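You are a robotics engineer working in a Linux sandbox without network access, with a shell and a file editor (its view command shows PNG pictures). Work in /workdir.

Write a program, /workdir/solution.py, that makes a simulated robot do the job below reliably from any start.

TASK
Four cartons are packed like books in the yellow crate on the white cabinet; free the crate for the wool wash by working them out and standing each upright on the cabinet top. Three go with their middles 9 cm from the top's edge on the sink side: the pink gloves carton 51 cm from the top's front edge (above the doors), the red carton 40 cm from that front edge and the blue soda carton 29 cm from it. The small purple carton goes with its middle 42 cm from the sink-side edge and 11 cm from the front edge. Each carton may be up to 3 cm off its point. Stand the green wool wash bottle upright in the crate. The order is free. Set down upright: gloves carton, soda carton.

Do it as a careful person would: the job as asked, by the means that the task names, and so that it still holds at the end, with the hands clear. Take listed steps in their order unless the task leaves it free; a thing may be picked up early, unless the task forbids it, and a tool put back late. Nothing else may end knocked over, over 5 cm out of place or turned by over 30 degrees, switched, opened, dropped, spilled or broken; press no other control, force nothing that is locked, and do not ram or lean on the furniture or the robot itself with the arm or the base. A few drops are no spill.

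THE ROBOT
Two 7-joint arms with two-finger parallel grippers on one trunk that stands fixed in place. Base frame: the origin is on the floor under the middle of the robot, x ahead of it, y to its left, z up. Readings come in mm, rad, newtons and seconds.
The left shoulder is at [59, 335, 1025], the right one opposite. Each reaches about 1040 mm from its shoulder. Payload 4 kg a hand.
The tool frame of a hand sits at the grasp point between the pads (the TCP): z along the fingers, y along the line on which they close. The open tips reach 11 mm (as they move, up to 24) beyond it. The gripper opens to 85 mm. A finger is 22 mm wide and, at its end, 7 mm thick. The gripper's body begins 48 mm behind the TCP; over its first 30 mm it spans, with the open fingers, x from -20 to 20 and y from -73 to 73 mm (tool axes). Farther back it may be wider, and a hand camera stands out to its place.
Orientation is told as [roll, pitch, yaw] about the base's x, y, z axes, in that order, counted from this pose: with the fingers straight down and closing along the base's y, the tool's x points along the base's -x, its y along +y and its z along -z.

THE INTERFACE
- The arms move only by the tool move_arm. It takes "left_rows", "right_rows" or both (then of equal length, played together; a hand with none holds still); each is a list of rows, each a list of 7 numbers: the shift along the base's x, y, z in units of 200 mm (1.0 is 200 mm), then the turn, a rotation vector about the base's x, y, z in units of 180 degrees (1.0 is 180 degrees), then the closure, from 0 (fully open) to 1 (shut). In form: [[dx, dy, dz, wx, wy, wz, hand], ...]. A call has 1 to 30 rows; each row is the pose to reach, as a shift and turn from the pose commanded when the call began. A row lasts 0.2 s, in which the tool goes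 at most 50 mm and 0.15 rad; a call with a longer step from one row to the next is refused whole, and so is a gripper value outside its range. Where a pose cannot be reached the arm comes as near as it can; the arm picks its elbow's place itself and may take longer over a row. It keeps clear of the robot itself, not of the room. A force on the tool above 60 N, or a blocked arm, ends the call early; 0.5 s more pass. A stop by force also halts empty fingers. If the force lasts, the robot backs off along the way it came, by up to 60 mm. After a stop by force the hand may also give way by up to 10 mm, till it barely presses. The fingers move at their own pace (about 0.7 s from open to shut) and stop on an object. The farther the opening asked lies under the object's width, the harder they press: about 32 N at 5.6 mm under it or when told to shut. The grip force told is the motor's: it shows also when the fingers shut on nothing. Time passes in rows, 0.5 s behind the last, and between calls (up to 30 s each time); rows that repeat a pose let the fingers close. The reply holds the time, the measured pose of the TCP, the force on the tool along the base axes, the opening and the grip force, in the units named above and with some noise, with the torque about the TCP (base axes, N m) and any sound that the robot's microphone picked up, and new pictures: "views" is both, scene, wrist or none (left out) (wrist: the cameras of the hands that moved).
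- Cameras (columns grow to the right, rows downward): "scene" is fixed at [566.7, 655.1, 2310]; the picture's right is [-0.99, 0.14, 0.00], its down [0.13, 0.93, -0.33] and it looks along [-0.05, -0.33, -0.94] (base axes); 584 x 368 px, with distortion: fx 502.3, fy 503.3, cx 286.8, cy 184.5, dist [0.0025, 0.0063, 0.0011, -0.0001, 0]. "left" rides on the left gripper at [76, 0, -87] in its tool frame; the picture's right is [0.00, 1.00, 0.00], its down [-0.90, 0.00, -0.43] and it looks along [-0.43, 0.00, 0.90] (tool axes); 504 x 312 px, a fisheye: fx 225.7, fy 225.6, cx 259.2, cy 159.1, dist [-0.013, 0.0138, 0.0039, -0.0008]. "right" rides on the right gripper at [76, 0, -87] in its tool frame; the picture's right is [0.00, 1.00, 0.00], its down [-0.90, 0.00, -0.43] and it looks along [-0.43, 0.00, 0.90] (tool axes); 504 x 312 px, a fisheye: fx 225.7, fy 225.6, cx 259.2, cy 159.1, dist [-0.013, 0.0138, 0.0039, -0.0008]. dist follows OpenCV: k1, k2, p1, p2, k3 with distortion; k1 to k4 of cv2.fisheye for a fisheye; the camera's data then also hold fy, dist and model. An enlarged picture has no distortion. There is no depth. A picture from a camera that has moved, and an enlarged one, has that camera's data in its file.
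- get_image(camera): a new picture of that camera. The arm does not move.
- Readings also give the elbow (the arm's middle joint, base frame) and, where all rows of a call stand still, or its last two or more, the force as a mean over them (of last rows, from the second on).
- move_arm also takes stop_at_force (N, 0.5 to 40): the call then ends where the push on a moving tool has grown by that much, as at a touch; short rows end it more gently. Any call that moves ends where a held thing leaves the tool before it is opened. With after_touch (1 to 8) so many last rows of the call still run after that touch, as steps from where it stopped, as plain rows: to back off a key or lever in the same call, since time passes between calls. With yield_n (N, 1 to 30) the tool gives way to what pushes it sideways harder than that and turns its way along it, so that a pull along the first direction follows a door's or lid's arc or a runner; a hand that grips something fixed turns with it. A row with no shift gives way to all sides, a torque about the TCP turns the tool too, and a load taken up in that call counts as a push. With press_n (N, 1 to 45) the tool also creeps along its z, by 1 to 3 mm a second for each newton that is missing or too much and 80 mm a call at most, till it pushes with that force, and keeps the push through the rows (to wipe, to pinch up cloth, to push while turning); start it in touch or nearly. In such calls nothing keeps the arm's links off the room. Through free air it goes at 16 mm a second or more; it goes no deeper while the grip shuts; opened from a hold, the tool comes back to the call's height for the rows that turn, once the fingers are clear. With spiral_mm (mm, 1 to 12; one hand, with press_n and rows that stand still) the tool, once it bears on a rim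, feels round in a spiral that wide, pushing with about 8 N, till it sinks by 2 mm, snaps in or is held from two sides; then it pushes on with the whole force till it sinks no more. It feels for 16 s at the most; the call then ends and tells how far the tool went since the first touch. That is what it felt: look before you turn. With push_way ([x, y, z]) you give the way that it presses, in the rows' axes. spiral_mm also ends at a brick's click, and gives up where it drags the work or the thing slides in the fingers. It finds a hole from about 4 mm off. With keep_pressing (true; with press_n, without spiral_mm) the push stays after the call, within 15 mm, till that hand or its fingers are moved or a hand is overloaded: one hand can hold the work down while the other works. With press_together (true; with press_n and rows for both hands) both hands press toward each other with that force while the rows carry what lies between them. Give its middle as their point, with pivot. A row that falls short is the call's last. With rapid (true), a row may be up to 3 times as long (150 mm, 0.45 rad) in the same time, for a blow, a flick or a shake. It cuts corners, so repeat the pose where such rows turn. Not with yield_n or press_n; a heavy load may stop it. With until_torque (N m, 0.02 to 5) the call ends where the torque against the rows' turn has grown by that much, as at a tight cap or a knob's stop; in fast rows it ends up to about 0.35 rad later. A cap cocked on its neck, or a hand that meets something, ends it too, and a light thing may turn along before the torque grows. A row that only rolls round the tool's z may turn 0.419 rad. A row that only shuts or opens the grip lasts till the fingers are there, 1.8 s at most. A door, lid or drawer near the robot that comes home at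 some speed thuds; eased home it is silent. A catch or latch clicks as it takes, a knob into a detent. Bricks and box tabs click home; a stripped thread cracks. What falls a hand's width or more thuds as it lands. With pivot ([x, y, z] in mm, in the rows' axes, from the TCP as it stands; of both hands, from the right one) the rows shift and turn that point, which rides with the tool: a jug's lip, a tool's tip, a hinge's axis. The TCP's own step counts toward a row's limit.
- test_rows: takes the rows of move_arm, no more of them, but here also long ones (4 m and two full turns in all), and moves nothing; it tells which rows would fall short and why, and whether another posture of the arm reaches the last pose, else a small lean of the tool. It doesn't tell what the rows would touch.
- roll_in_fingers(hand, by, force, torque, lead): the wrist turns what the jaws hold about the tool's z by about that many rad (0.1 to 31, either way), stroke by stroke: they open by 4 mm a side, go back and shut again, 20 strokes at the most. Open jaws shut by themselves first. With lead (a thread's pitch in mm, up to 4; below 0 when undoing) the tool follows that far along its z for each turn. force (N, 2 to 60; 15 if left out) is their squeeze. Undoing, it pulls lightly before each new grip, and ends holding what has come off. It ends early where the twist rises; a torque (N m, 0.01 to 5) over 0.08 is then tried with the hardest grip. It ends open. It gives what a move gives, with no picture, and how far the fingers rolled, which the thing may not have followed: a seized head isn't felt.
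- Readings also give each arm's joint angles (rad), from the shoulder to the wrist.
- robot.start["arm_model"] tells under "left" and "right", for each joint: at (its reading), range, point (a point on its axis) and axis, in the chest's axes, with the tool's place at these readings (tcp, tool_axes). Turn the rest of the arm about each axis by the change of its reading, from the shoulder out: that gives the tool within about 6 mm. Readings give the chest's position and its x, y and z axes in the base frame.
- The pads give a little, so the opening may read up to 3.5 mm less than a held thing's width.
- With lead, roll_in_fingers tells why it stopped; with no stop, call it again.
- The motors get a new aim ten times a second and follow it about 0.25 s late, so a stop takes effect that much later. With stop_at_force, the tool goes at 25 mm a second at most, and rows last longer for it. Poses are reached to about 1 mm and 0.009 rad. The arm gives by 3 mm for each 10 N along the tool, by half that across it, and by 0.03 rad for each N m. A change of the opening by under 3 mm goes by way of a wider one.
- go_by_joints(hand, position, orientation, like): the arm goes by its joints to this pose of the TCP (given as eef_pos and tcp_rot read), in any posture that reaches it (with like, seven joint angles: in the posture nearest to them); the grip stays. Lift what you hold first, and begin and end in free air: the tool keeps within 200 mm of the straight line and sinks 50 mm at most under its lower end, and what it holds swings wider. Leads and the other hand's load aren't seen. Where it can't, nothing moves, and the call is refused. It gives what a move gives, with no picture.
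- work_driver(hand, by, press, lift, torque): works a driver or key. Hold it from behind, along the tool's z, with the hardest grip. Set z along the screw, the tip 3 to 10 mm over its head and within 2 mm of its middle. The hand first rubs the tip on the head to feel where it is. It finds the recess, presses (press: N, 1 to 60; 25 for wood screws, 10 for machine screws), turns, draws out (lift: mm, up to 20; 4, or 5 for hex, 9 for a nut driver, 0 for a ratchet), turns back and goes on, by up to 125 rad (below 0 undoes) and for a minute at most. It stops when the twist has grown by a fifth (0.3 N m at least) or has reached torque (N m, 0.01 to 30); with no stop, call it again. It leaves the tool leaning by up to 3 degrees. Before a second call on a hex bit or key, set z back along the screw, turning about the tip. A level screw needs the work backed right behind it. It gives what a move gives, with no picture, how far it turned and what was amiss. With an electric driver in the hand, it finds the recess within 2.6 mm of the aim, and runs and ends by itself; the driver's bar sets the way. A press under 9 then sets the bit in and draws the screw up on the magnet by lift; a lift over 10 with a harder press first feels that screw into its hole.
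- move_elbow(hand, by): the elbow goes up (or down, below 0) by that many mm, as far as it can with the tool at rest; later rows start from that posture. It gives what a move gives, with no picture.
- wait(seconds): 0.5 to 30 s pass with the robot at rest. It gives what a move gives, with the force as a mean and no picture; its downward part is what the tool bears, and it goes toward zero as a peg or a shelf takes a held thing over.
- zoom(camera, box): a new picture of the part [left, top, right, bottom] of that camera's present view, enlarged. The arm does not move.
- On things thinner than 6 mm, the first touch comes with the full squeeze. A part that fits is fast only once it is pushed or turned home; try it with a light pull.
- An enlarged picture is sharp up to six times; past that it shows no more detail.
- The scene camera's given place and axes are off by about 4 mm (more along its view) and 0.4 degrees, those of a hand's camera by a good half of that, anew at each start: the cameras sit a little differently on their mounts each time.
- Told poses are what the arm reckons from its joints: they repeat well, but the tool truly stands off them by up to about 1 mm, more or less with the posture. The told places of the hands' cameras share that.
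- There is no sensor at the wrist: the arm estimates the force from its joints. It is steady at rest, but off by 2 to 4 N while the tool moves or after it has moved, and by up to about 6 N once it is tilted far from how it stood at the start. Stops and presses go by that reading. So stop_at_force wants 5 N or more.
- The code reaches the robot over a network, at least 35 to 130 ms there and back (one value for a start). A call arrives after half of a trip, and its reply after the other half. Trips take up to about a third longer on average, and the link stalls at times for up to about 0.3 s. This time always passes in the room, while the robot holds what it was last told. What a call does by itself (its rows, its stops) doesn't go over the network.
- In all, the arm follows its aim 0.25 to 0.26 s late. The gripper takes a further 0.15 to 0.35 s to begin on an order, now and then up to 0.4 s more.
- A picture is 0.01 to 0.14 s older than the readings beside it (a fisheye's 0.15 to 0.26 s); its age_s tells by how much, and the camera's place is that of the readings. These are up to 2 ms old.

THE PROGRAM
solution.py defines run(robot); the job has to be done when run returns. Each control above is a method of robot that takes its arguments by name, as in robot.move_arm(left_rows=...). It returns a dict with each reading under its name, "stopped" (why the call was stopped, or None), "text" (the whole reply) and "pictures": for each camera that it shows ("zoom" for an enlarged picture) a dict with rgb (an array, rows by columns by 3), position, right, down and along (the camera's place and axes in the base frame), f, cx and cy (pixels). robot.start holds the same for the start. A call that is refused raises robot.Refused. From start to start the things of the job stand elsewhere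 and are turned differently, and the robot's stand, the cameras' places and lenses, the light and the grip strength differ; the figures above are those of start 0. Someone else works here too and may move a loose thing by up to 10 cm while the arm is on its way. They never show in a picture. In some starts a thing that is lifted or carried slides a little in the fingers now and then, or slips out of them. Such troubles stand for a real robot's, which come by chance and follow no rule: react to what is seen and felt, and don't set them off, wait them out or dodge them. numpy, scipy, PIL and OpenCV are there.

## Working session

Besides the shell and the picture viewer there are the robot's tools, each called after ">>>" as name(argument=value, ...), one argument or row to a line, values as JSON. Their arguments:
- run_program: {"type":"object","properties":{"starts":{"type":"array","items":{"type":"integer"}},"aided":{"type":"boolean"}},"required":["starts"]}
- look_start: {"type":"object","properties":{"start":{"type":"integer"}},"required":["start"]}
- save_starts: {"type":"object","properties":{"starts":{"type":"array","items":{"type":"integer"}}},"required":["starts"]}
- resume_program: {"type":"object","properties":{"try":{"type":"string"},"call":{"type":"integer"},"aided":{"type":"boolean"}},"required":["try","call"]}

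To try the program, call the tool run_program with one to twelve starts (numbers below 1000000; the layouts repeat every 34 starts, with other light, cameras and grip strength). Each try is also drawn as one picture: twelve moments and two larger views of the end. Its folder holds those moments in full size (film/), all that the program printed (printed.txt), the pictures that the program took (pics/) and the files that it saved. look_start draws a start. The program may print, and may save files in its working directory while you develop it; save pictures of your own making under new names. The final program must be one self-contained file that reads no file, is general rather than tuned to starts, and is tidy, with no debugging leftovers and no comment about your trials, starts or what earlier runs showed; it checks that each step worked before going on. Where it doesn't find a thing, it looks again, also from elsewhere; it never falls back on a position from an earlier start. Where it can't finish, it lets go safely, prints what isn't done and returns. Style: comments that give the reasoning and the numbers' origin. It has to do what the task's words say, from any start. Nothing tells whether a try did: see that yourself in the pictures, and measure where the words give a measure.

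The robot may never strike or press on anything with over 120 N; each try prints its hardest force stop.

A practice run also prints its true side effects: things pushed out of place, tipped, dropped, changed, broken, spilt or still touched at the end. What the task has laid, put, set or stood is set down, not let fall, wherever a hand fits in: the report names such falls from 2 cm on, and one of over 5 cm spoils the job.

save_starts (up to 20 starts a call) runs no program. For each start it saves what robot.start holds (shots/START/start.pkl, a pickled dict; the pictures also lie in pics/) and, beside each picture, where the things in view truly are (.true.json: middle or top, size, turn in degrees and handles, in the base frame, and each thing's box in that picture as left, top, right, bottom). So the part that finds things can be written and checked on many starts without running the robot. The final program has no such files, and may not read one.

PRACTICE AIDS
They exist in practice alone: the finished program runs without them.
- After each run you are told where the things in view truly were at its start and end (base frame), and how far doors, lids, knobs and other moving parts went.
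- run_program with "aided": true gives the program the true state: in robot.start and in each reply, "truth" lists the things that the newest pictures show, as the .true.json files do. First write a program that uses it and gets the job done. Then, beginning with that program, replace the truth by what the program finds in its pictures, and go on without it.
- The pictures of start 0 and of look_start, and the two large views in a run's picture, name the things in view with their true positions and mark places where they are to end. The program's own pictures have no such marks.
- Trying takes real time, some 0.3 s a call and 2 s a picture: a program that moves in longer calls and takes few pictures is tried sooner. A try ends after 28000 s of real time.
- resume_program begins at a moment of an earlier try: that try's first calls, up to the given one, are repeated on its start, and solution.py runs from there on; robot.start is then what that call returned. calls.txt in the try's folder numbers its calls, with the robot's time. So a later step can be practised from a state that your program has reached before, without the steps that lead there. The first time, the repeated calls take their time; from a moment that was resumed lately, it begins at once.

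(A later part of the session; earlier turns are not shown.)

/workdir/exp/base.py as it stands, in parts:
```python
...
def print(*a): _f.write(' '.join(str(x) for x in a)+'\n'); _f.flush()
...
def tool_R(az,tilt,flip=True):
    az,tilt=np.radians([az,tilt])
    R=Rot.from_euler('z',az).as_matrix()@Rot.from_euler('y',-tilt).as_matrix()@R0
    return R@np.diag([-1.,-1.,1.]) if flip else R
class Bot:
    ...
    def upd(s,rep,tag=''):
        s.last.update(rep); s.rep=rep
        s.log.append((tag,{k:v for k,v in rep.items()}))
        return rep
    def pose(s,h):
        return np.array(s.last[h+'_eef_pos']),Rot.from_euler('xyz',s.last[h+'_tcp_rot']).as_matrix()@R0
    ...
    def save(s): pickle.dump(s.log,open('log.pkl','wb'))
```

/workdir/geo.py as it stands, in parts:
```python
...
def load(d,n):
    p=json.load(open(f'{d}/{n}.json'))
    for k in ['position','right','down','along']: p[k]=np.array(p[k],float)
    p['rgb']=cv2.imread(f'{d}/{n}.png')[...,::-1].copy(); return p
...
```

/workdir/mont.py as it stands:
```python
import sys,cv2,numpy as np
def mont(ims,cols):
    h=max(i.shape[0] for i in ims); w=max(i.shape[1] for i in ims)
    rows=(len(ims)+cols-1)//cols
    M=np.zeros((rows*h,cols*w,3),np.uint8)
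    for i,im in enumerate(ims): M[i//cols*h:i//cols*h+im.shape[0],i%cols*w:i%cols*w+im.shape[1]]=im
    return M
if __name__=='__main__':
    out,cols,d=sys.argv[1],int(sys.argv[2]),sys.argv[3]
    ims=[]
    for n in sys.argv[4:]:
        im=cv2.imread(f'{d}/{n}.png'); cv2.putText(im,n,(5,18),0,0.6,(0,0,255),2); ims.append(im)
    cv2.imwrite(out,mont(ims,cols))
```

View /workdir/v/a.png

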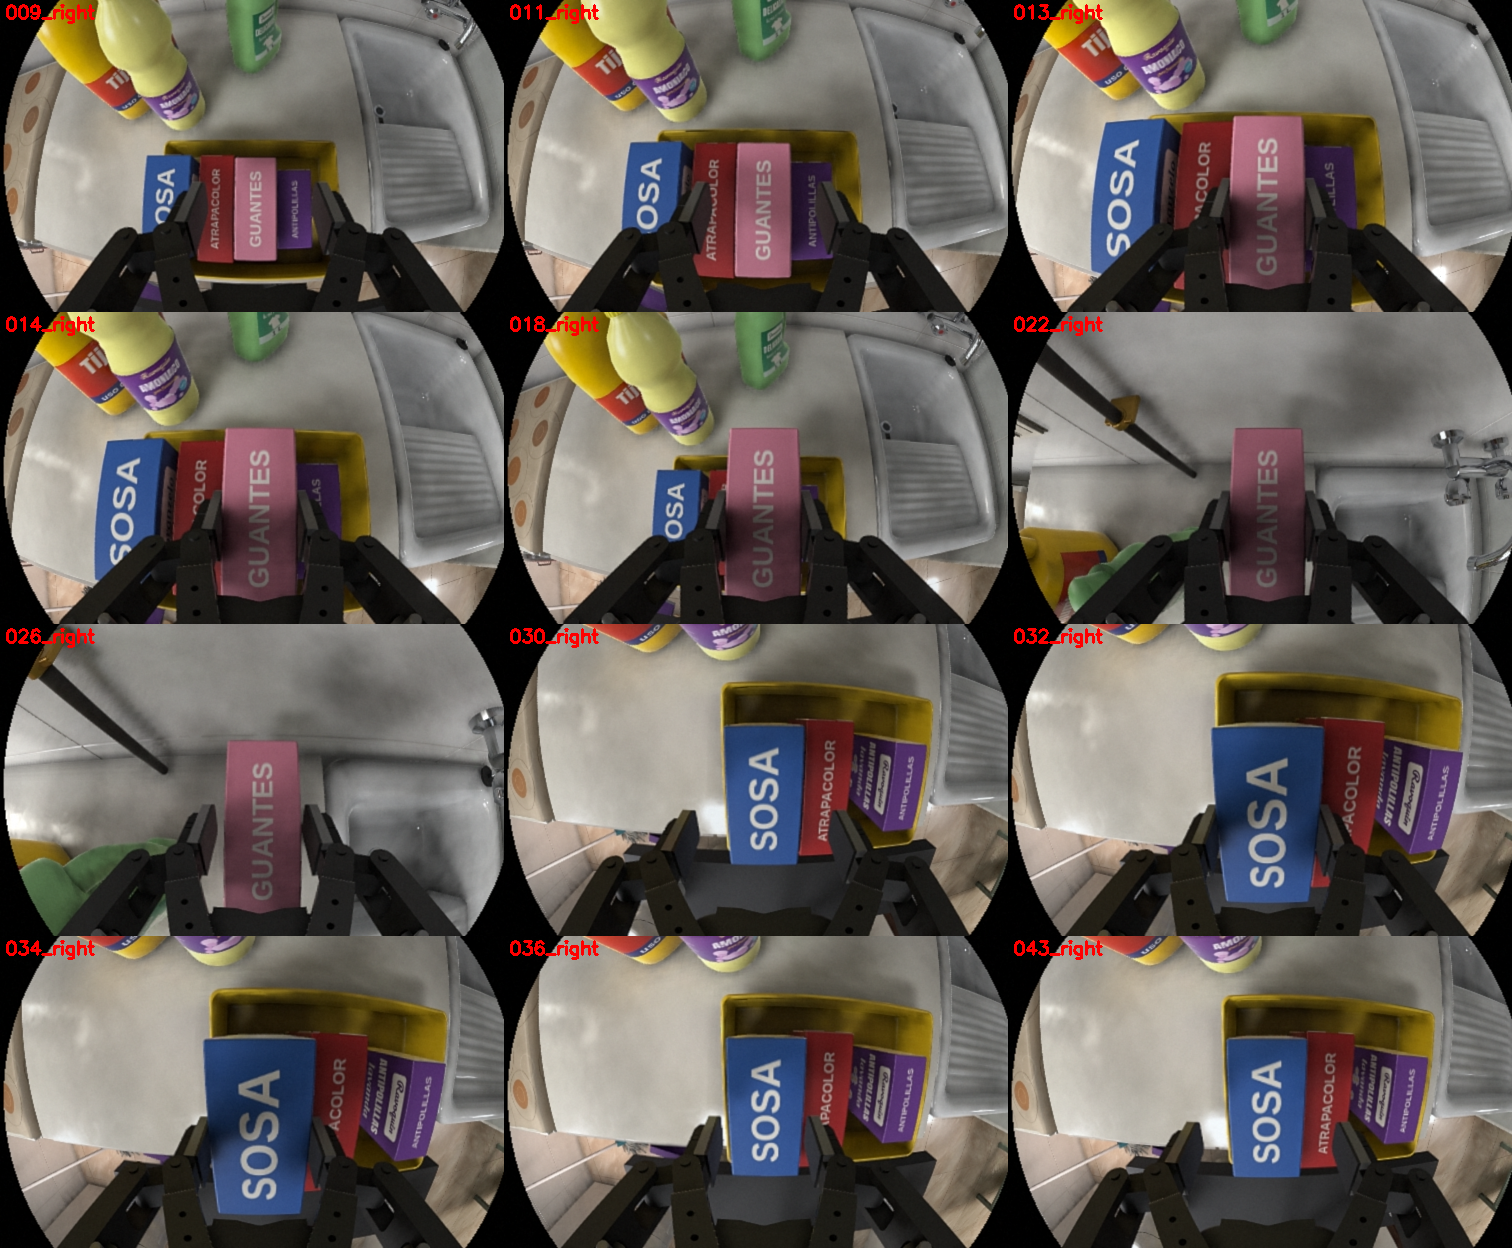

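View /workdir/v/b.png

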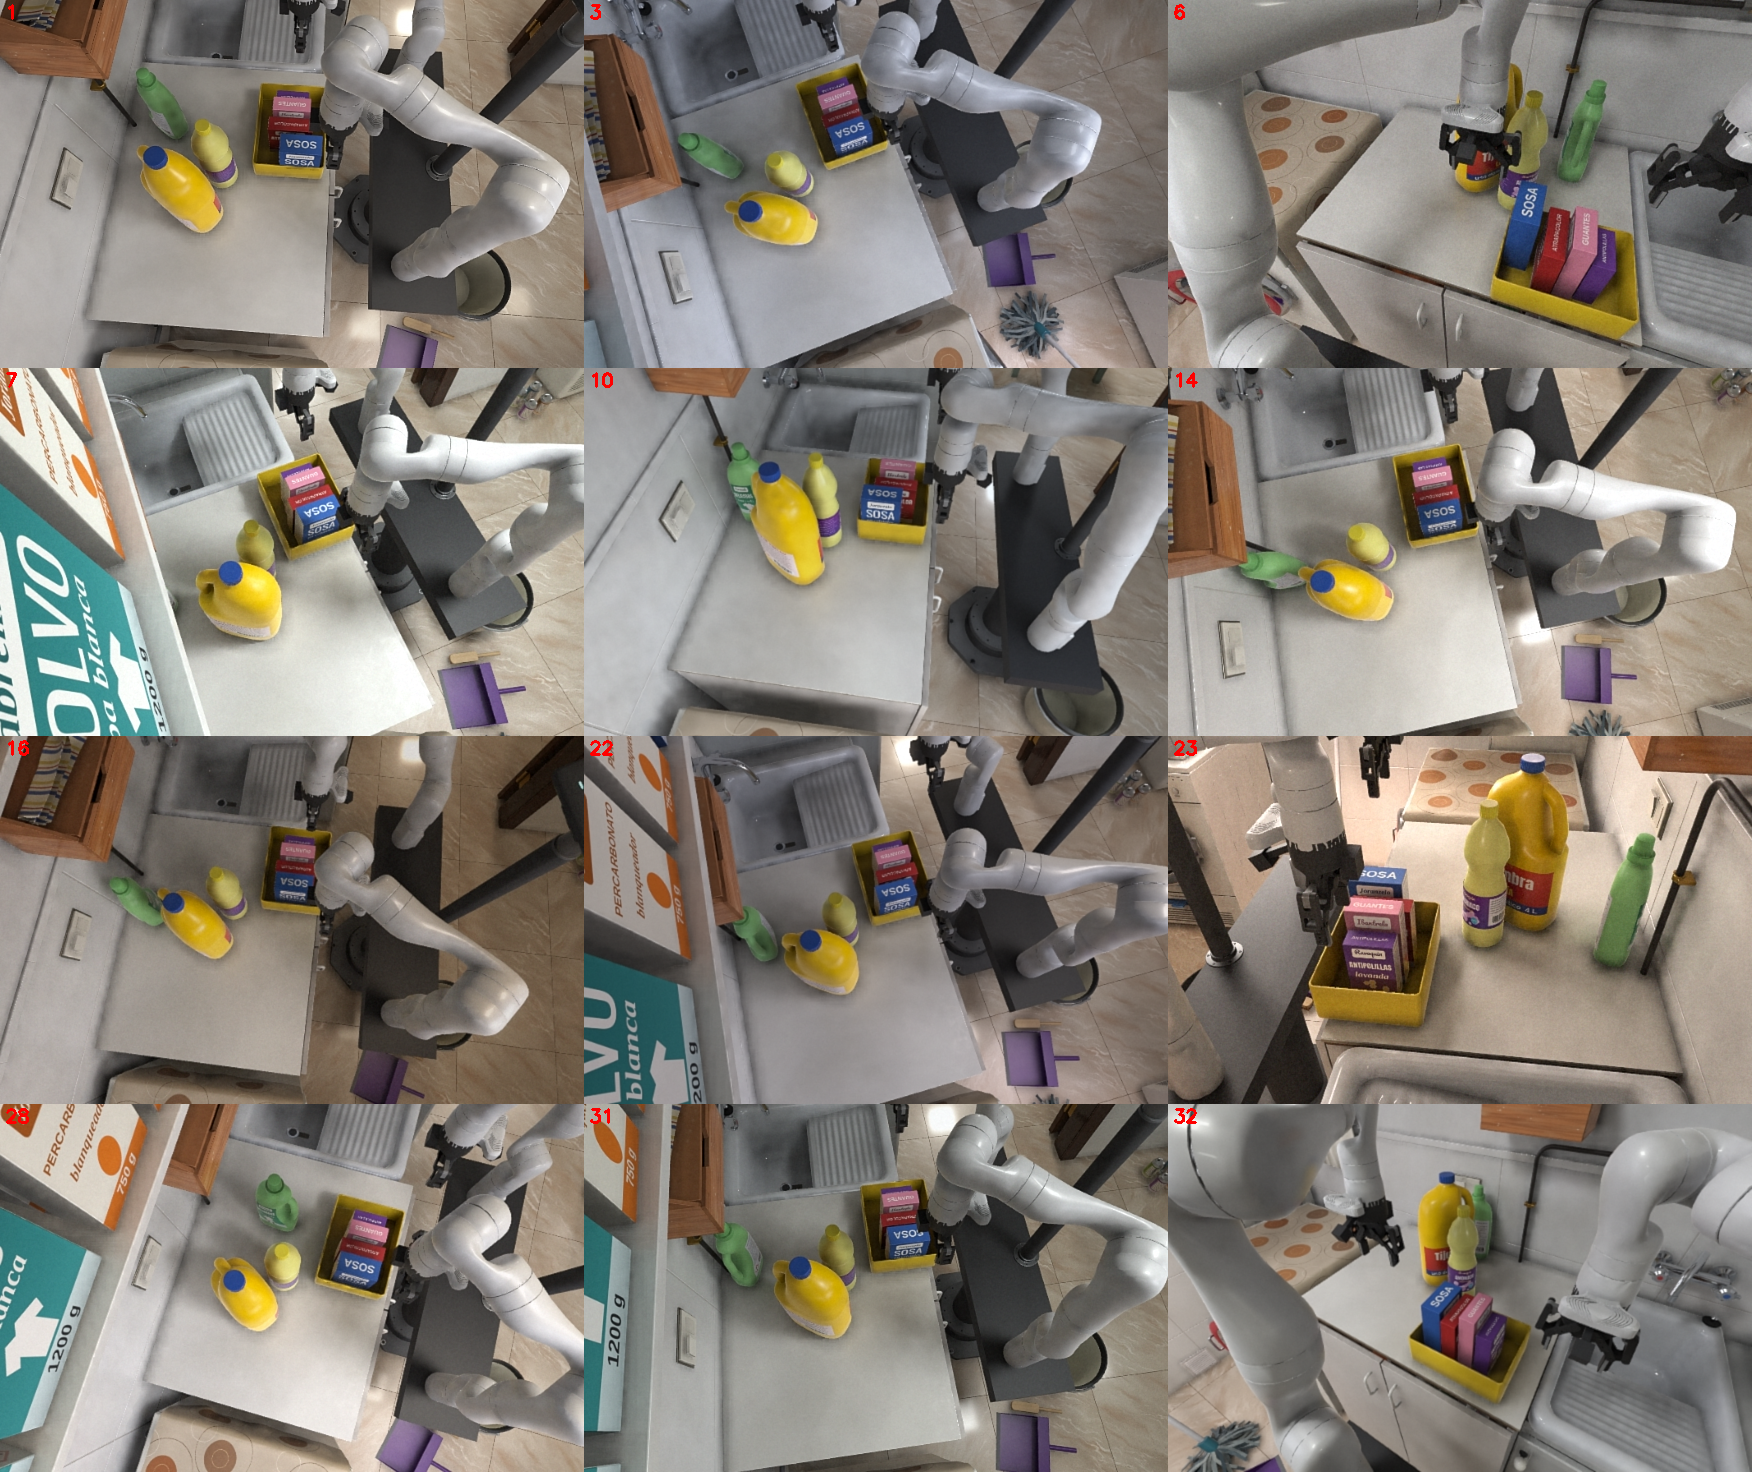

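```bash
cd /workdir
python3 - <<'E'
import pickle,numpy as np
st=pickle.load(open('shots/1/start.pkl','rb'))
m=st['arm_model']['right']
for k,v in m.items(): print(k,np.round(v,2).tolist())
P=np.array([[pickle.load(open(f'shots/{s}/start.pkl','rb'))[h+'_eef_pos'] for h in ['left','right']] for s in range(34)])
print(P.min(0),P.max(0))
import json
for t in json.load(open('shots/1/pics/000_scene.true.json'))['things']: print(t)
E
cat > exp/e4.py <<'E'
def run(robot):
    b=Bot(robot)
    try: main(robot,b)
    except AssertionError as e: print('ABORT',e)
    b.save()
def both(b,goals,tag,astep=0.13,**kw):
    seg={}
    for h,(p,R) in goals.items():
        p0,Rc=b.pose(h); rv=R if np.ndim(R)==1 else Rot.from_matrix(R@Rc.T).as_rotvec(); seg[h]=(np.array(p)-p0,rv)
    n=int(max(max(np.ceil(np.linalg.norm(d)/40),np.ceil(np.linalg.norm(rv)/astep)) for d,rv in seg.values()))
    n=max(n,1)
    rows={h+'_rows':[[float(x) for x in (*(d*min(k,n)/n/200),*(rv*min(k,n)/n/np.pi),b.hand[h])] for k in range(1,n+3)] for h,(d,rv) in seg.items()}
    r=b.upd(b.r.move_arm(**rows,**kw),tag)
    for h in goals: print(tag,h,r['clock'],(b.pose(h)[0]-goals[h][0]).round(),np.round(r[h+'_joint angles'],2),r[h+'_elbow'],r['stopped'])
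def main(robot,b):
    b.log.append(('start',dict(robot.start)))
    T={t['name']:t for t in robot.start['truth']}
    P={'left':[380,330,1220],'right':[380,-280,1220]}
    both(b,{h:(P[h],np.zeros(3)) for h in P},'up')
    both(b,{h:(P[h],np.array([0,0,-np.pi*np.sign(robot.start['arm_model'][h]['axis'][6][2])])) for h in P},'flip',astep=0.3)
    both(b,{'left':([400,300,1250],tool_R(-25,35)),'right':([400,-220,1250],tool_R(15,35))},'down',views='wrist')
    both(b,{'left':([430,330,1340],tool_R(-25,68)),'right':([430,-280,1300],tool_R(25,68))},'over',views='both')
    for _,r in b.log:
        for t in r.get('truth',[]): T[t['name']]=t
    o=np.array(T['white cabinet top']['top'])-[300,400,0]
    both(b,{'right':([o[0]+300,o[1]-20,1240],tool_R(50,78))},'side',views='wrist')
E
cat exp/base.py exp/e4.py > solution.py
```

```text
at [-0.01, 0.26, -0.58, 1.26, 0.14, 1.66, 2.6]
range [[-3.05, 3.05], [-2.2, 2.2], [-3.05, 3.05], [0.03, 2.53], [-3.05, 3.05], [-2.04, 2.04], [-3.05, 3.05]]
point [[60.0, -330.0, -128.4], [59.9, -335.4, 0.0], [113.2, -342.3, 203.5], [163.1, -337.5, 407.9], [337.3, -224.6, 427.9], [427.4, -169.8, 437.6], [427.2, -169.5, 270.1]]
axis [[0.0, 0.0, 1.0], [0.01, 1.0, 0.0], [-0.25, 0.0, -0.97], [-0.52, 0.84, 0.14], [-0.85, -0.52, -0.09], [-0.52, 0.86, 0.0], [0.0, -0.0, 1.0]]Traceback (most recent call last):
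  File "<stdin>", line 4, in <module>
    return _wrapfunc(a, 'round', decimals=decimals, out=out)
    return _wrapit(obj, method, *args, **kwds)
    result = getattr(arr, method)(*args, **kwds)
numpy._core._exceptions._UFuncOutputCastingError: Cannot cast ufunc 'multiply' output from dtype('float64') to dtype('bool') with casting rule 'same_kind'
```

>>> run_program(
  starts=[100,102,109,112,116,125],
  aided=true,
)

```text
start 100: the program ran to its end; ended at 12 s after 5 calls; force stops 0; side effects: none; picture: runs/007_start100/film.png
truly, at the start (base frame, mm): gloves box middle [440.0, 233.0, 964.0], turned 0.0 degrees; white cabinet top top [620.0, 450.0, 870.0], turned -90.0 degrees; colour catcher box middle [440.0, 277.0, 949.0], turned 0.0 degrees; washing soda box middle [440.0, 329.0, 959.0], turned 0.0 degrees; moth sachet box middle [440.0, 189.0, 944.0], turned 0.0 degrees; wool wash bottle middle [883.0, 462.0, 993.0], turned -73.0 degrees; can crate middle [440.0, 244.0, 915.0], turned -90.0 degrees; ammonia bottle cap middle [632.0, 379.0, 1179.0], turned -49.0 degrees; ammonia bottle middle [632.0, 379.0, 1028.0], turned -49.0 degrees; bleach jug cap middle [707.0, 478.0, 1227.0], turned -35.0 degrees; bleach jug middle [708.0, 477.0, 1053.0], turned -35.0 degrees
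truly, at the end (base frame, mm): gloves box middle [440.0, 233.0, 964.0], turned 0.0 degrees; white cabinet top top [620.0, 450.0, 870.0], turned -90.0 degrees; colour catcher box middle [440.0, 277.0, 949.0], turned 0.0 degrees; washing soda box middle [440.0, 329.0, 959.0], turned 0.0 degrees; moth sachet box middle [440.0, 189.0, 944.0], turned 0.0 degrees; wool wash bottle middle [883.0, 462.0, 993.0], turned -73.0 degrees; ammonia bottle cap middle [632.0, 379.0, 1179.0], turned -49.0 degrees; gas cock middle [896.0, -84.0, 1294.0], turned to -0.0 degrees (shut 90.0, open 0.0); ammonia bottle middle [632.0, 379.0, 1028.0], turned -49.0 degrees; can crate middle [440.0, 244.0, 915.0], turned -90.0 degrees; bleach jug cap middle [707.0, 478.0, 1227.0], turned -35.0 degrees; hot tap middle [859.0, -145.0, 1020.0], turned to 0.0 degrees (shut 0.0, open 120.0); striped rag middle [852.0, 284.0, 1455.0], its own corners [[849.0, 400.0, 1468.0], [853.0, 182.0, 1475.0], [861.0, 173.0, 1446.0], [884.0, 388.0, 1446.0]], 24% lying open; bleach jug middle [708.0, 477.0, 1053.0], turned -35.0 degrees
truly, parts that move: gas cock turns from 90 (shut) to 0 (open) degrees: -0 at the start, -0 to -0 on the way, -0 at the end; hot tap turns from 0 (shut) to 120 (open) degrees: 0 at the start, 0 to 0 on the way, 0 at the end

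start 102: the program ran to its end; ended at 16 s after 5 calls; force stops 0; side effects: none; picture: runs/007_start102/film.png
truly, at the start (base frame, mm): gloves box middle [440.0, -12.0, 964.0], turned 0.0 degrees; white cabinet top top [620.0, 150.0, 870.0], turned -90.0 degrees; colour catcher box middle [440.0, 32.0, 949.0], turned 0.0 degrees; washing soda box middle [440.0, 84.0, 959.0], turned 0.0 degrees; moth sachet box middle [440.0, -56.0, 944.0], turned 0.0 degrees; wool wash bottle middle [863.0, -64.0, 993.0], turned -12.0 degrees; ammonia bottle cap middle [632.0, 134.0, 1179.0], turned -49.0 degrees; can crate middle [440.0, -1.0, 915.0], turned -90.0 degrees; ammonia bottle middle [632.0, 134.0, 1028.0], turned -49.0 degrees; bleach jug cap middle [707.0, 233.0, 1227.0], turned -35.0 degrees; bleach jug middle [708.0, 232.0, 1053.0], turned -35.0 degrees
truly, at the end (base frame, mm): gloves box middle [440.0, -12.0, 964.0], turned 0.0 degrees; colour catcher box middle [440.0, 32.0, 949.0], turned 0.0 degrees; washing soda box middle [440.0, 84.0, 959.0], turned 0.0 degrees; moth sachet box middle [440.0, -56.0, 944.0], turned 0.0 degrees; wool wash bottle middle [863.0, -64.0, 993.0], turned -12.0 degrees; gas cock middle [896.0, -384.0, 1294.0], turned to -0.0 degrees (shut 90.0, open 0.0); bleach jug cap middle [707.0, 233.0, 1227.0], turned -35.0 degrees; ammonia bottle cap middle [632.0, 134.0, 1179.0], turned -49.0 degrees; wool wash bottle cap middle [868.0, -65.0, 1128.0], turned -12.0 degrees; hot tap middle [859.0, -445.0, 1020.0], turned to 0.0 degrees (shut 0.0, open 120.0); striped rag middle [852.0, -16.0, 1455.0], its own corners [[849.0, 100.0, 1468.0], [853.0, -118.0, 1475.0], [861.0, -127.0, 1446.0], [884.0,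 88.0, 1446.0]], 24% lying open; bleach jug middle [708.0, 232.0, 1053.0], turned -35.0 degrees; ammonia bottle middle [632.0, 134.0, 1028.0], turned -49.0 degrees
truly, parts that move: gas cock turns from 90 (shut) to 0 (open) degrees: -0 at the start, -0 to -0 on the way, -0 at the end; hot tap turns from 0 (shut) to 120 (open) degrees: 0 at the start, 0 to 0 on the way, 0 at the end

start 109: the program ran to its end; ended at 13 s after 5 calls; force stops 0; side effects: none; picture: runs/007_start109/film.png
truly, at the start (base frame, mm): gloves box middle [457.0, -41.0, 964.0], turned 0.0 degrees; white cabinet top top [670.0, 200.0, 870.0], turned -90.0 degrees; colour catcher box middle [457.0, 3.0, 949.0], turned 0.0 degrees; washing soda box middle [457.0, 55.0, 959.0], turned 0.0 degrees; moth sachet box middle [457.0, -85.0, 944.0], turned 0.0 degrees; wool wash bottle middle [946.0, 109.0, 993.0], turned -141.0 degrees; ammonia bottle cap middle [649.0, 105.0, 1179.0], turned -49.0 degrees; ammonia bottle middle [649.0, 105.0, 1028.0], turned -49.0 degrees; can crate middle [457.0, -30.0, 915.0], turned -90.0 degrees; bleach jug middle [725.0, 203.0, 1053.0], turned -35.0 degrees; bleach jug cap middle [724.0, 204.0, 1227.0], turned -35.0 degrees
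truly, at the end (base frame, mm): gloves box middle [457.0, -41.0, 964.0], turned 0.0 degrees; colour catcher box middle [457.0, 3.0, 949.0], turned 0.0 degrees; washing soda box middle [457.0, 55.0, 959.0], turned 0.0 degrees; moth sachet box middle [457.0, -85.0, 944.0], turned 0.0 degrees; wool wash bottle middle [946.0, 109.0, 993.0], turned -141.0 degrees; gas cock middle [946.0, -334.0, 1294.0], turned to -0.0 degrees (shut 90.0, open 0.0); ammonia bottle cap middle [649.0, 105.0, 1179.0], turned -49.0 degrees; bleach jug cap middle [724.0, 204.0, 1227.0], turned -35.0 degrees; hot tap middle [909.0, -395.0, 1020.0], turned to 0.0 degrees (shut 0.0, open 120.0); ammonia bottle middle [649.0, 105.0, 1028.0], turned -49.0 degrees; striped rag middle [902.0, 34.0, 1455.0], its own corners [[899.0, 150.0, 1468.0], [903.0, -68.0, 1475.0], [911.0, -77.0, 1446.0], [934.0, 138.0, 1446.0]], 24% lying open; wool wash bottle cap middle [942.0, 106.0, 1128.0], turned -141.0 degrees; can crate middle [457.0, -30.0, 915.0], turned -90.0 degrees; bleach jug middle [725.0, 203.0, 1053.0], turned -35.0 degrees
truly, parts that move: gas cock turns from 90 (shut) to 0 (open) degrees: -0 at the start, -0 to -0 on the way, -0 at the end; hot tap turns from 0 (shut) to 120 (open) degrees: 0 at the start, 0 to 0 on the way, 0 at the end

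start 112: the program ran to its end; ended at 14 s after 5 calls; force stops 0; side effects: none; picture: runs/007_start112/film.png
truly, at the start (base frame, mm): gloves box middle [540.0, 3.0, 964.0], turned 0.0 degrees; white cabinet top top [720.0, 200.0, 870.0], turned -90.0 degrees; colour catcher box middle [540.0, 47.0, 949.0], turned 0.0 degrees; washing soda box middle [573.0, 108.0, 959.0], turned 0.0 degrees; moth sachet box middle [540.0, -41.0, 944.0], turned 0.0 degrees; wool wash bottle middle [949.0, 93.0, 993.0], turned 4.0 degrees; can crate middle [540.0, 14.0, 915.0], turned -90.0 degrees; ammonia bottle cap middle [732.0, 149.0, 1179.0], turned -49.0 degrees; ammonia bottle middle [732.0, 149.0, 1028.0], turned -49.0 degrees; bleach jug middle [808.0, 247.0, 1053.0], turned -35.0 degrees; bleach jug cap middle [807.0, 248.0, 1227.0], turned -35.0 degrees
truly, at the end (base frame, mm): gloves box middle [540.0, 3.0, 964.0], turned 0.0 degrees; white cabinet top top [720.0, 200.0, 870.0], turned -90.0 degrees; colour catcher box middle [540.0, 47.0, 949.0], turned 0.0 degrees; washing soda box middle [573.0, 108.0, 959.0], turned 0.0 degrees; moth sachet box middle [540.0, -41.0, 944.0], turned 0.0 degrees; wool wash bottle middle [949.0, 93.0, 993.0], turned 4.0 degrees; gas cock middle [996.0, -334.0, 1294.0], turned to -0.0 degrees (shut 90.0, open 0.0); hot tap middle [959.0, -395.0, 1020.0], turned to 0.0 degrees (shut 0.0, open 120.0); ammonia bottle cap middle [732.0, 149.0, 1179.0], turned -49.0 degrees; bleach jug cap middle [807.0, 248.0, 1227.0], turned -35.0 degrees; striped rag middle [952.0, 34.0, 1455.0], its own corners [[949.0, 150.0, 1468.0], [953.0, -68.0, 1475.0], [961.0, -77.0, 1446.0], [984.0, 138.0, 1446.0]], 24%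 lying open; wool wash bottle cap middle [954.0, 93.0, 1128.0], turned 4.0 degrees; ammonia bottle middle [732.0, 149.0, 1028.0], turned -49.0 degrees
truly, parts that move: gas cock turns from 90 (shut) to 0 (open) degrees: -0 at the start, -0 to -0 on the way, -0 at the end; hot tap turns from 0 (shut) to 120 (open) degrees: 0 at the start, 0 to 0 on the way, 0 at the end

start 116: the program ran to its end; ended at 13 s after 5 calls; force stops 0; side effects: none; picture: runs/007_start116/film.png
truly, at the start (base frame, mm): gloves box middle [422.0, 9.0, 964.0], turned 0.0 degrees; white cabinet top top [620.0, 250.0, 870.0], turned -90.0 degrees; colour catcher box middle [422.0, 53.0, 949.0], turned 0.0 degrees; washing soda box middle [422.0, 105.0, 959.0], turned 0.0 degrees; moth sachet box middle [422.0, -35.0, 944.0], turned 0.0 degrees; wool wash bottle middle [885.0, 155.0, 993.0], turned -180.0 degrees; ammonia bottle cap middle [614.0, 155.0, 1179.0], turned -49.0 degrees; ammonia bottle middle [614.0, 155.0, 1028.0], turned -49.0 degrees; can crate middle [422.0, 20.0, 915.0], turned -90.0 degrees; bleach jug cap middle [689.0, 254.0, 1227.0], turned -35.0 degrees; bleach jug middle [690.0, 253.0, 1053.0], turned -35.0 degrees
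truly, at the end (base frame, mm): gloves box middle [422.0, 9.0, 964.0], turned 0.0 degrees; white cabinet top top [620.0, 250.0, 870.0], turned -90.0 degrees; colour catcher box middle [422.0, 53.0, 949.0], turned 0.0 degrees; washing soda box middle [422.0, 105.0, 959.0], turned 0.0 degrees; moth sachet box middle [422.0, -35.0, 944.0], turned 0.0 degrees; wool wash bottle middle [885.0, 155.0, 993.0], turned -180.0 degrees; bleach jug cap middle [689.0, 254.0, 1227.0], turned -35.0 degrees; ammonia bottle cap middle [614.0, 155.0, 1179.0], turned -49.0 degrees; gas cock middle [896.0, -284.0, 1294.0], turned to -0.0 degrees (shut 90.0, open 0.0); hot tap middle [859.0, -345.0, 1020.0], turned to 0.0 degrees (shut 0.0, open 120.0); ammonia bottle middle [614.0, 155.0, 1028.0], turned -49.0 degrees; striped rag middle [852.0, 84.0, 1455.0], its own corners [[849.0, 200.0, 1468.0], [853.0, -18.0, 1475.0], [861.0, -27.0, 1446.0], [884.0, 188.0, 1446.0]], 24% lying open; bleach jug middle [690.0, 253.0, 1053.0], turned -35.0 degrees; wool wash bottle cap middle [880.0, 155.0, 1128.0], turned -180.0 degrees; can crate middle [422.0, 20.0, 915.0], turned -90.0 degrees
truly, parts that move: gas cock turns from 90 (shut) to 0 (open) degrees: -0 at the start, -0 to -0 on the way, -0 at the end; hot tap turns from 0 (shut) to 120 (open) degrees: 0 at the start, 0 to 0 on the way, 0 at the end

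start 125: the program crashed; ended at 14 s after 4 calls; force stops 0; side effects: none; picture: runs/007_start125/film.png
truly, at the start (base frame, mm): gloves box middle [396.0, -141.0, 964.0], turned 0.0 degrees; colour catcher box middle [396.0, -97.0, 949.0], turned 0.0 degrees; washing soda box middle [375.0, -31.0, 959.0], turned 0.0 degrees; moth sachet box middle [396.0, -185.0, 944.0], turned 0.0 degrees; wool wash bottle middle [871.0, -8.0, 993.0], turned -110.0 degrees; ammonia bottle cap middle [588.0, 5.0, 1179.0], turned -49.0 degrees; ammonia bottle middle [588.0, 5.0, 1028.0], turned -49.0 degrees; can crate middle [396.0, -130.0, 915.0], turned -90.0 degrees; bleach jug cap middle [663.0, 104.0, 1227.0], turned -35.0 degrees; bleach jug middle [664.0, 103.0, 1053.0], turned -35.0 degrees
truly, at the end (base frame, mm): gloves box middle [396.0, -141.0, 964.0], turned 0.0 degrees; colour catcher box middle [396.0, -97.0, 949.0], turned 0.0 degrees; washing soda box middle [375.0, -31.0, 959.0], turned 0.0 degrees; moth sachet box middle [396.0, -185.0, 944.0], turned 0.0 degrees; wool wash bottle middle [871.0, -8.0, 993.0], turned -110.0 degrees; bleach jug cap middle [663.0, 104.0, 1227.0], turned -35.0 degrees; ammonia bottle cap middle [588.0, 5.0, 1179.0], turned -49.0 degrees; can crate middle [396.0, -130.0, 915.0], turned -90.0 degrees; ammonia bottle middle [588.0, 5.0, 1028.0], turned -49.0 degrees
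Traceback (most recent call last):
  File "solution.py", line 38, in run
    try: main(robot,b)
         ~~~~^^^^^^^^^
  File "solution.py", line 60, in main
    o=np.array(T['white cabinet top']['top'])-[300,400,0]
               ~^^^^^^^^^^^^^^^^^^^^^
KeyError: 'white cabinet top'
```

```bash
cd /workdir && cat runs/007_start100/log.txt runs/007_start112/log.txt && ls runs/007_start100/pics | grep png | tr '\n' ' ' && python3 - <<'E'
import cv2,glob
from mont import mont
ims=[]
for s in [100,112,109]:
    fs=[f for f in sorted(glob.glob(f'runs/007_start{s}/pics/*.png')) if 'scene' not in f and '000_left' not in f]
    for f in fs:
        im=cv2.imread(f); cv2.putText(im,f'{s} '+f.split('/')[-1][:-4],(5,18),0,0.6,(0,0,255),2); ims.append(im)
cv2.imwrite('v/a.png',mont(ims[:12],3))
E
```

```text
up left 5.3 [-0.  0.  0.] [-2.05 -0.33 -1.44  1.23 -0.35  1.93 -2.65] [116.2, 197.1, 1419.9] None
up right 5.3 [-1. -0.  0.] [ 0.35  0.04  0.22  1.26 -0.01  1.84  3.  ] [80.1, -329.2, 1445.0] None
flip left 6.7 [-1.  1. -2.] [-2.14 -0.53 -1.16  1.25 -0.55  2.05 -3.07] [171.1, 141.0, 1384.0] None
flip right 6.7 [ 0. -0.  0.] [ 0.37  0.05  0.23  1.25 -0.01  1.85  2.14] [82.1, -327.0, 1444.9] None
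down left 7.5 [-20.  31. -33.] [-2.14 -0.53 -1.15  1.25 -0.56  2.04 -3.07] [168.9, 140.1, 1384.1] None
down right 7.5 [-18. -56. -28.] [ 0.36  0.04  0.25  1.26 -0.05  1.83  2.04] [78.0, -329.0, 1445.2] None
over left 8.3 [ -50.    2. -123.] [-2.15 -0.53 -1.16  1.25 -0.56  2.05 -3.07] [171.0, 143.0, 1384.8] None
over right 8.3 [-46.   3. -74.] [ 0.32  0.02  0.28  1.27 -0.12  1.81  2.01] [71.0, -332.0, 1444.8] None
side right 12.2 [ 0. -0.  0.] [ 0.48  0.24  0.19  1.76 -1.87  0.6   2.01] [152.0, -286.8, 1433.0] None
up left 2.8 [-0.  0.  0.] [-0.82  0.1  -0.93  1.24  0.08  1.84  3.06] [79.0, 361.9, 1444.0] None
up right 2.8 [-0.  0.  0.] [ 0.31  0.04  0.17  1.25 -0.01  1.84  3.  ] [81.2, -328.8, 1444.8] None
flip left 6.9 [ 0.  0. -0.] [-0.14  0.05 -0.15  1.25  0.01  1.84 -0.  ] [78.0, 338.0, 1444.9] None
flip right 6.9 [ 0. -0.  0.] [ 0.37  0.04  0.24  1.26 -0.01  1.84 -0.14] [79.9, -327.9, 1445.0] None
down left 9.1 [ 0.  0. -0.] [-0.14 -0.29  0.07  1.62 -0.35  1.32  0.65] [-61.1, 317.9, 1428.1] None
down right 9.1 [ 0.  0. -0.] [ 0.47 -0.3   0.06  1.62  0.1   1.22 -0.14] [-49.0, -391.0, 1427.0] None
over left 11.1 [ 0. -0.  0.] [ 0.01 -0.45  0.41  1.83 -0.8   0.97  1.07] [-119.8, 338.1, 1405.0] None
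over right 11.1 [-0. -0.  0.] [ 0.7  -0.64  0.45  2.    0.01  0.56  0.27] [-126.0, -494.9, 1363.9] None
side right 13.7 [ 0. -0. -0.] [ 2.15 -0.97  1.52  1.48  0.15  0.46  0.84] [257.0, -612.1, 1267.0] None
000_left.png 000_right.png 000_scene.png 004_left.png 004_right.png 005_left.png 005_right.png 005_scene.png 006_right.png 
```

View /workdir/v/a.png

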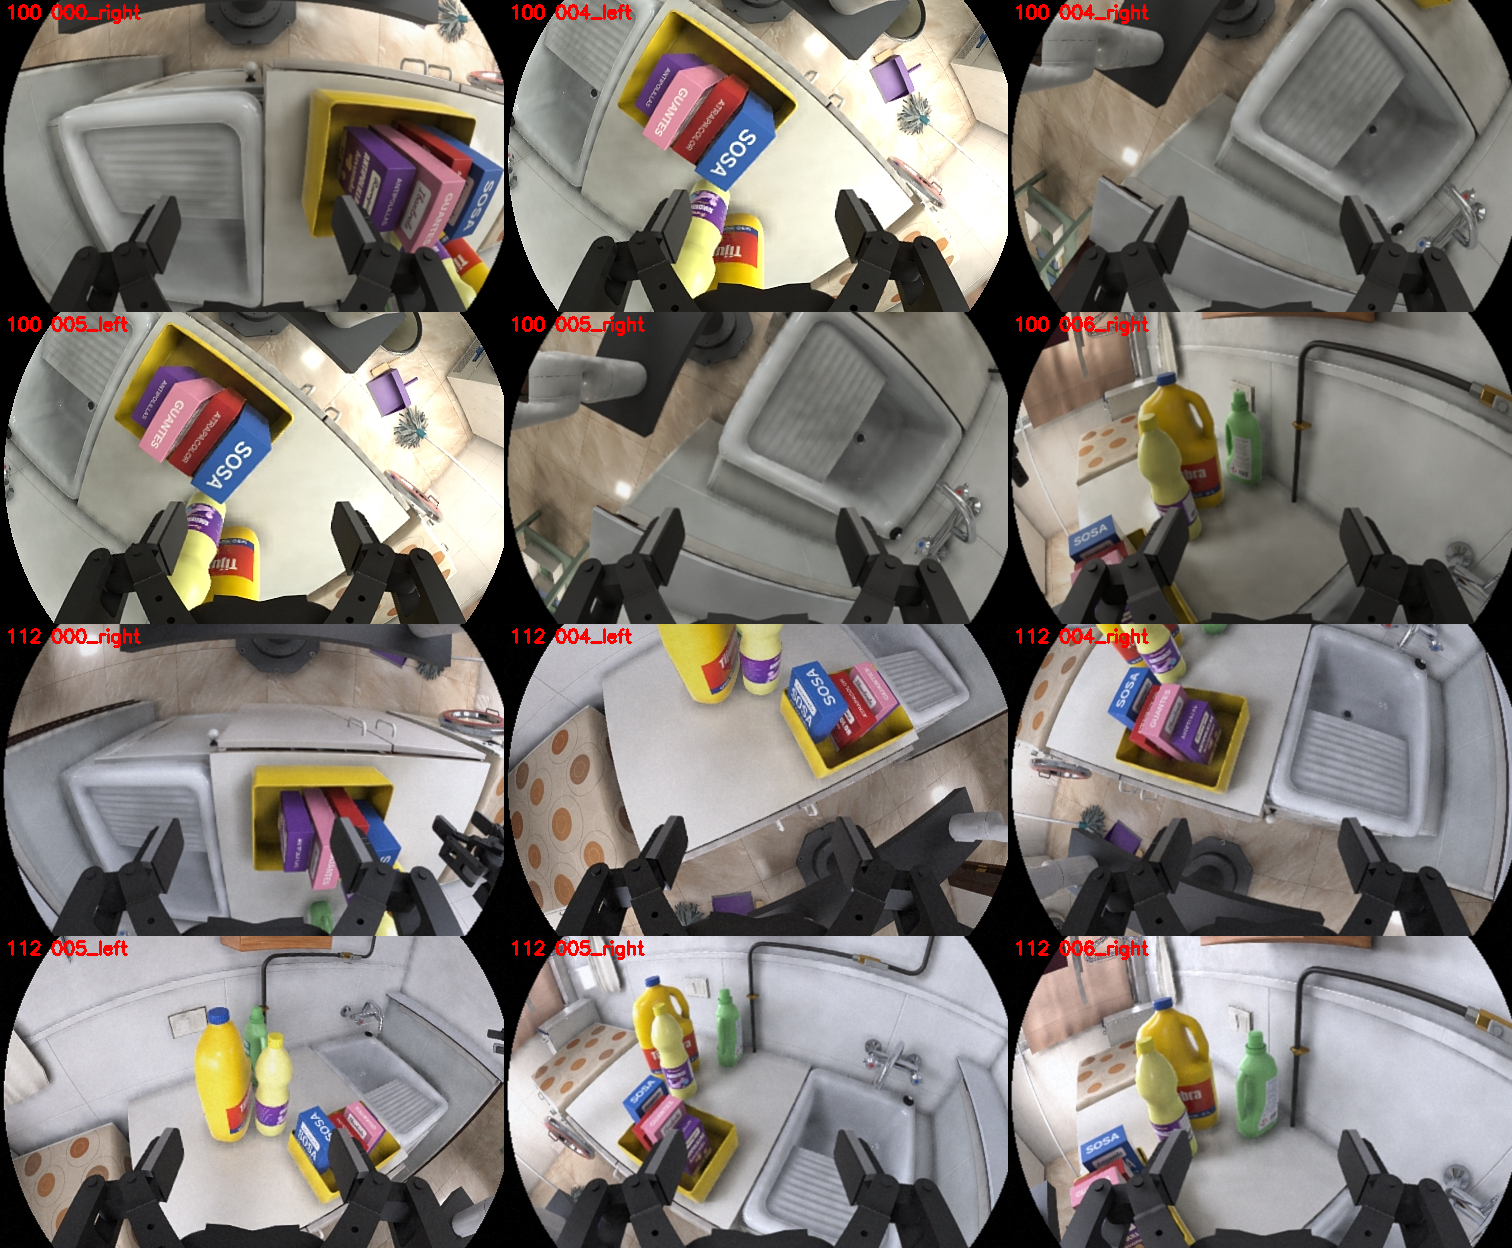

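```bash
cd /workdir && python3 - <<'E'
import pickle,numpy as np
np.set_printoptions(linewidth=200,suppress=True)
for s in range(40):
    st=pickle.load(open(f'shots/{s}/start.pkl','rb'))
    if s<34: print(s,*[f"{np.round(st[h+'_eef_pos']).astype(int)} {np.round(st[h+'_joint angles'],1)}" for h in ['left','right']])
m=st['arm_model']['left']; print({k:(v if k not in('point','axis') else '') for k,v in m.items()})
print(st['chest position'])
E
python3 - <<'E'
import cv2
im=cv2.imread('/workdir/runs/007_start112/pics/005_left.png'); im2=cv2.imread('/workdir/runs/007_start112/pics/005_right.png');im3=cv2.imread('/workdir/runs/007_start100/pics/004_right.png');im4=cv2.imread('/workdir/runs/007_start100/pics/005_scene.png')
from mont import mont
cv2.imwrite('/workdir/v/a.png',mont([cv2.resize(i,None,fx=1.5,fy=1.5) for i in (im,im2,im3,im4)],2))
E
```

```text
0 [ 421  183 1130] [-0.2  0.3 -0.8  1.4  0.2  1.6  2.6] [ 324 -192 1188] [ 0.6 -0.   0.1  1.4  0.   1.7  2.7]
1 [ 344  151 1208] [ 0.6  0.1  0.   1.3 -0.   1.8  2.6] [ 427 -170 1153] [-0.   0.3 -0.6  1.3  0.1  1.7  2.6]
2 [ 352  134 1154] [ 0.3  0.1 -0.4  1.4  0.   1.6  2.5] [ 431 -160 1108] [-0.   0.3 -0.6  1.4  0.2  1.5  2.6]
3 [ 367   82 1202] [ 0.5  0.2 -0.2  1.1  0.   1.8  2.4] [ 413 -202 1134] [-0.4  0.3 -1.   1.4  0.2  1.6  2.6]
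4 [ 424  177 1138] [-0.2  0.3 -0.8  1.3  0.2  1.6  2.5] [ 413 -203 1161] [-0.2  0.2 -0.8  1.3  0.1  1.7  2.6]
5 [ 442  125 1130] [ 0.2  0.3 -0.4  1.2  0.1  1.6  2.5] [ 349 -141 1205] [ 0.5  0.1 -0.   1.2  0.   1.8  2.6]
6 [ 443  123 1108] [ 0.2  0.3 -0.5  1.3  0.2  1.5  2.5] [ 411 -208 1158] [-0.4  0.3 -1.   1.3  0.2  1.7  2.6]
7 [ 425  174 1130] [-0.1  0.3 -0.7  1.4  0.2  1.6  2.6] [ 434 -151 1135] [ 0.1  0.3 -0.6  1.3  0.2  1.6  2.6]
8 [ 452   86 1108] [ 0.3  0.4 -0.4  1.2  0.1  1.6  2.5] [ 336 -168 1214] [ 0.5  0.   0.   1.3 -0.   1.8  2.6]
9 [ 430  162 1108] [ 0.   0.3 -0.6  1.4  0.1  1.5  2.6] [ 339 -164 1208] [ 0.6  0.   0.   1.3 -0.   1.8  2.6]
10 [ 420  186 1108] [ 0.1  0.2 -0.4  1.4  0.1  1.5  2.7] [ 433 -154 1128] [ 0.   0.3 -0.6  1.3  0.2  1.6  2.6]
11 [ 368   75 1184] [ 0.6  0.2 -0.1  1.2  0.   1.8  2.4] [ 340 -161 1182] [0.6 0.  0.  1.4 0.  1.7 2.6]
12 [ 450   91 1108] [ 0.3  0.4 -0.4  1.2  0.1  1.6  2.5] [ 406 -216 1162] [-0.5  0.2 -1.   1.3  0.2  1.7  2.6]
13 [ 364   93 1206] [ 0.6  0.2 -0.1  1.1  0.   1.8  2.5] [ 345 -149 1184] [ 0.6  0.1  0.1  1.4 -0.   1.7  2.6]
14 [ 324  191 1191] [ 0.4 -0.  -0.1  1.4 -0.   1.7  2.7] [ 353 -129 1155] [ 0.5  0.1 -0.2  1.4  0.   1.6  2.5]
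15 [ 456   63 1108] [ 0.4  0.4 -0.4  1.1  0.2  1.6  2.4] [ 379 -262 1145] [ 2.  -0.3  1.4  1.5  0.3  1.6  2.6]
16 [ 361  105 1154] [ 0.6  0.2 -0.1  1.3  0.   1.6  2.5] [ 422 -183 1108] [-0.4  0.3 -1.1  1.4  0.3  1.5  2.5]
17 [ 433  153 1146] [ 0.1  0.3 -0.5  1.2  0.1  1.6  2.6] [ 387 -247 1192] [-0.7  0.2 -1.3  1.3  0.2  1.8  2.7]
18 [ 446  110 1108] [ 0.2  0.4 -0.5  1.3  0.2  1.6  2.5] [ 338 -164 1196] [0.6 0.  0.  1.3 0.  1.8 2.6]
19 [ 342  160 1172] [ 0.2  0.  -0.3  1.4  0.   1.7  2.6] [ 346 -150 1166] [ 0.2  0.1 -0.4  1.4  0.   1.7  2.5]
20 [ 360  110 1173] [ 0.6  0.1 -0.   1.3  0.   1.7  2.5] [ 331 -179 1180] [ 0.5 -0.  -0.   1.4  0.   1.7  2.6]
21 [ 355  126 1168] [ 0.4  0.1 -0.2  1.3  0.   1.7  2.5] [ 316 -204 1205] [ 0.6 -0.1  0.1  1.4  0.   1.8  2.7]
22 [ 417  194 1130] [-0.1  0.2 -0.6  1.4  0.1  1.6  2.7] [ 329 -182 1184] [ 0.5 -0.   0.   1.4  0.   1.7  2.6]
23 [ 360  108 1173] [ 0.6  0.2 -0.   1.3  0.   1.7  2.5] [ 375 -266 1129] [-1.   0.4 -1.7  1.6  0.4  1.6  2.5]
24 [ 360  110 1152] [ 0.6  0.1 -0.   1.4  0.   1.6  2.5] [ 322 -193 1211] [ 0.7 -0.   0.2  1.4  0.   1.8  2.7]
25 [ 446  114 1108] [ 0.2  0.3 -0.4  1.3  0.1  1.6  2.5] [ 340 -160 1178] [ 0.5  0.  -0.   1.4  0.   1.7  2.6]
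26 [ 428  168 1108] [-0.   0.3 -0.6  1.4  0.1  1.5  2.6] [ 394 -238 1108] [-0.8  0.5 -1.6  1.6  0.5  1.6  2.4]
27 [ 440  134 1108] [ 0.1  0.3 -0.5  1.3  0.2  1.5  2.5] [ 328 -184 1203] [ 0.6 -0.   0.1  1.4  0.   1.8  2.6]
28 [ 358  117 1203] [ 0.5  0.1 -0.1  1.2  0.   1.8  2.5] [ 347 -146 1198] [ 0.6  0.1  0.   1.3 -0.   1.8  2.6]
29 [ 443  124 1108] [ 0.1  0.3 -0.6  1.3  0.2  1.6  2.5] [ 326 -187 1197] [ 0.8 -0.   0.3  1.4  0.   1.8  2.6]
30 [ 439  136 1108] [ 0.2  0.3 -0.4  1.3  0.1  1.5  2.6] [ 338 -167 1176] [ 0.4  0.  -0.1  1.4  0.   1.7  2.6]
31 [ 356  120 1206] [ 0.5  0.1 -0.1  1.2  0.   1.8  2.5] [ 386 -250 1195] [ 2.1 -0.3  1.5  1.3  0.3  1.8  2.6]
32 [ 402  482 1134] [ 0.1  0.2  0.7  1.4 -0.1  1.6 -2.6] [ 376   13 1108] [0.8 0.4 0.  1.2 0.  1.6 2.3]
33 [ 459   36 1142] [ 0.6  0.5 -0.1  1.   0.   1.7  2.5] [ 365 -280 1193] [ 1.7 -0.2  1.3  1.4  0.2  1.8  2.8]
{'at': [0.47194, 0.06632, -0.09826, 1.36973, 0.00663, 1.70571, 2.57314], 'range': [[-3.05433, 3.05433], [-2.19911, 2.19911], [-3.05433, 3.05433], [0.03491, 2.53073], [-3.05433, 3.05433], [-2.04204, 2.04204], [-3.05433, 3.05433]], 'point': '', 'axis': '', 'slides': [False, False, False, False, False, False, False], 'tcp': [345.5, 148.9, 152.7], 'tool_axes': [[-1.0, 0.0008, -0.0001], [0.0008, 1.0, 0.0001], [0.0001, 0.0001, -1.0]]}
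[-0.0, -0.3, 1024.9]
```

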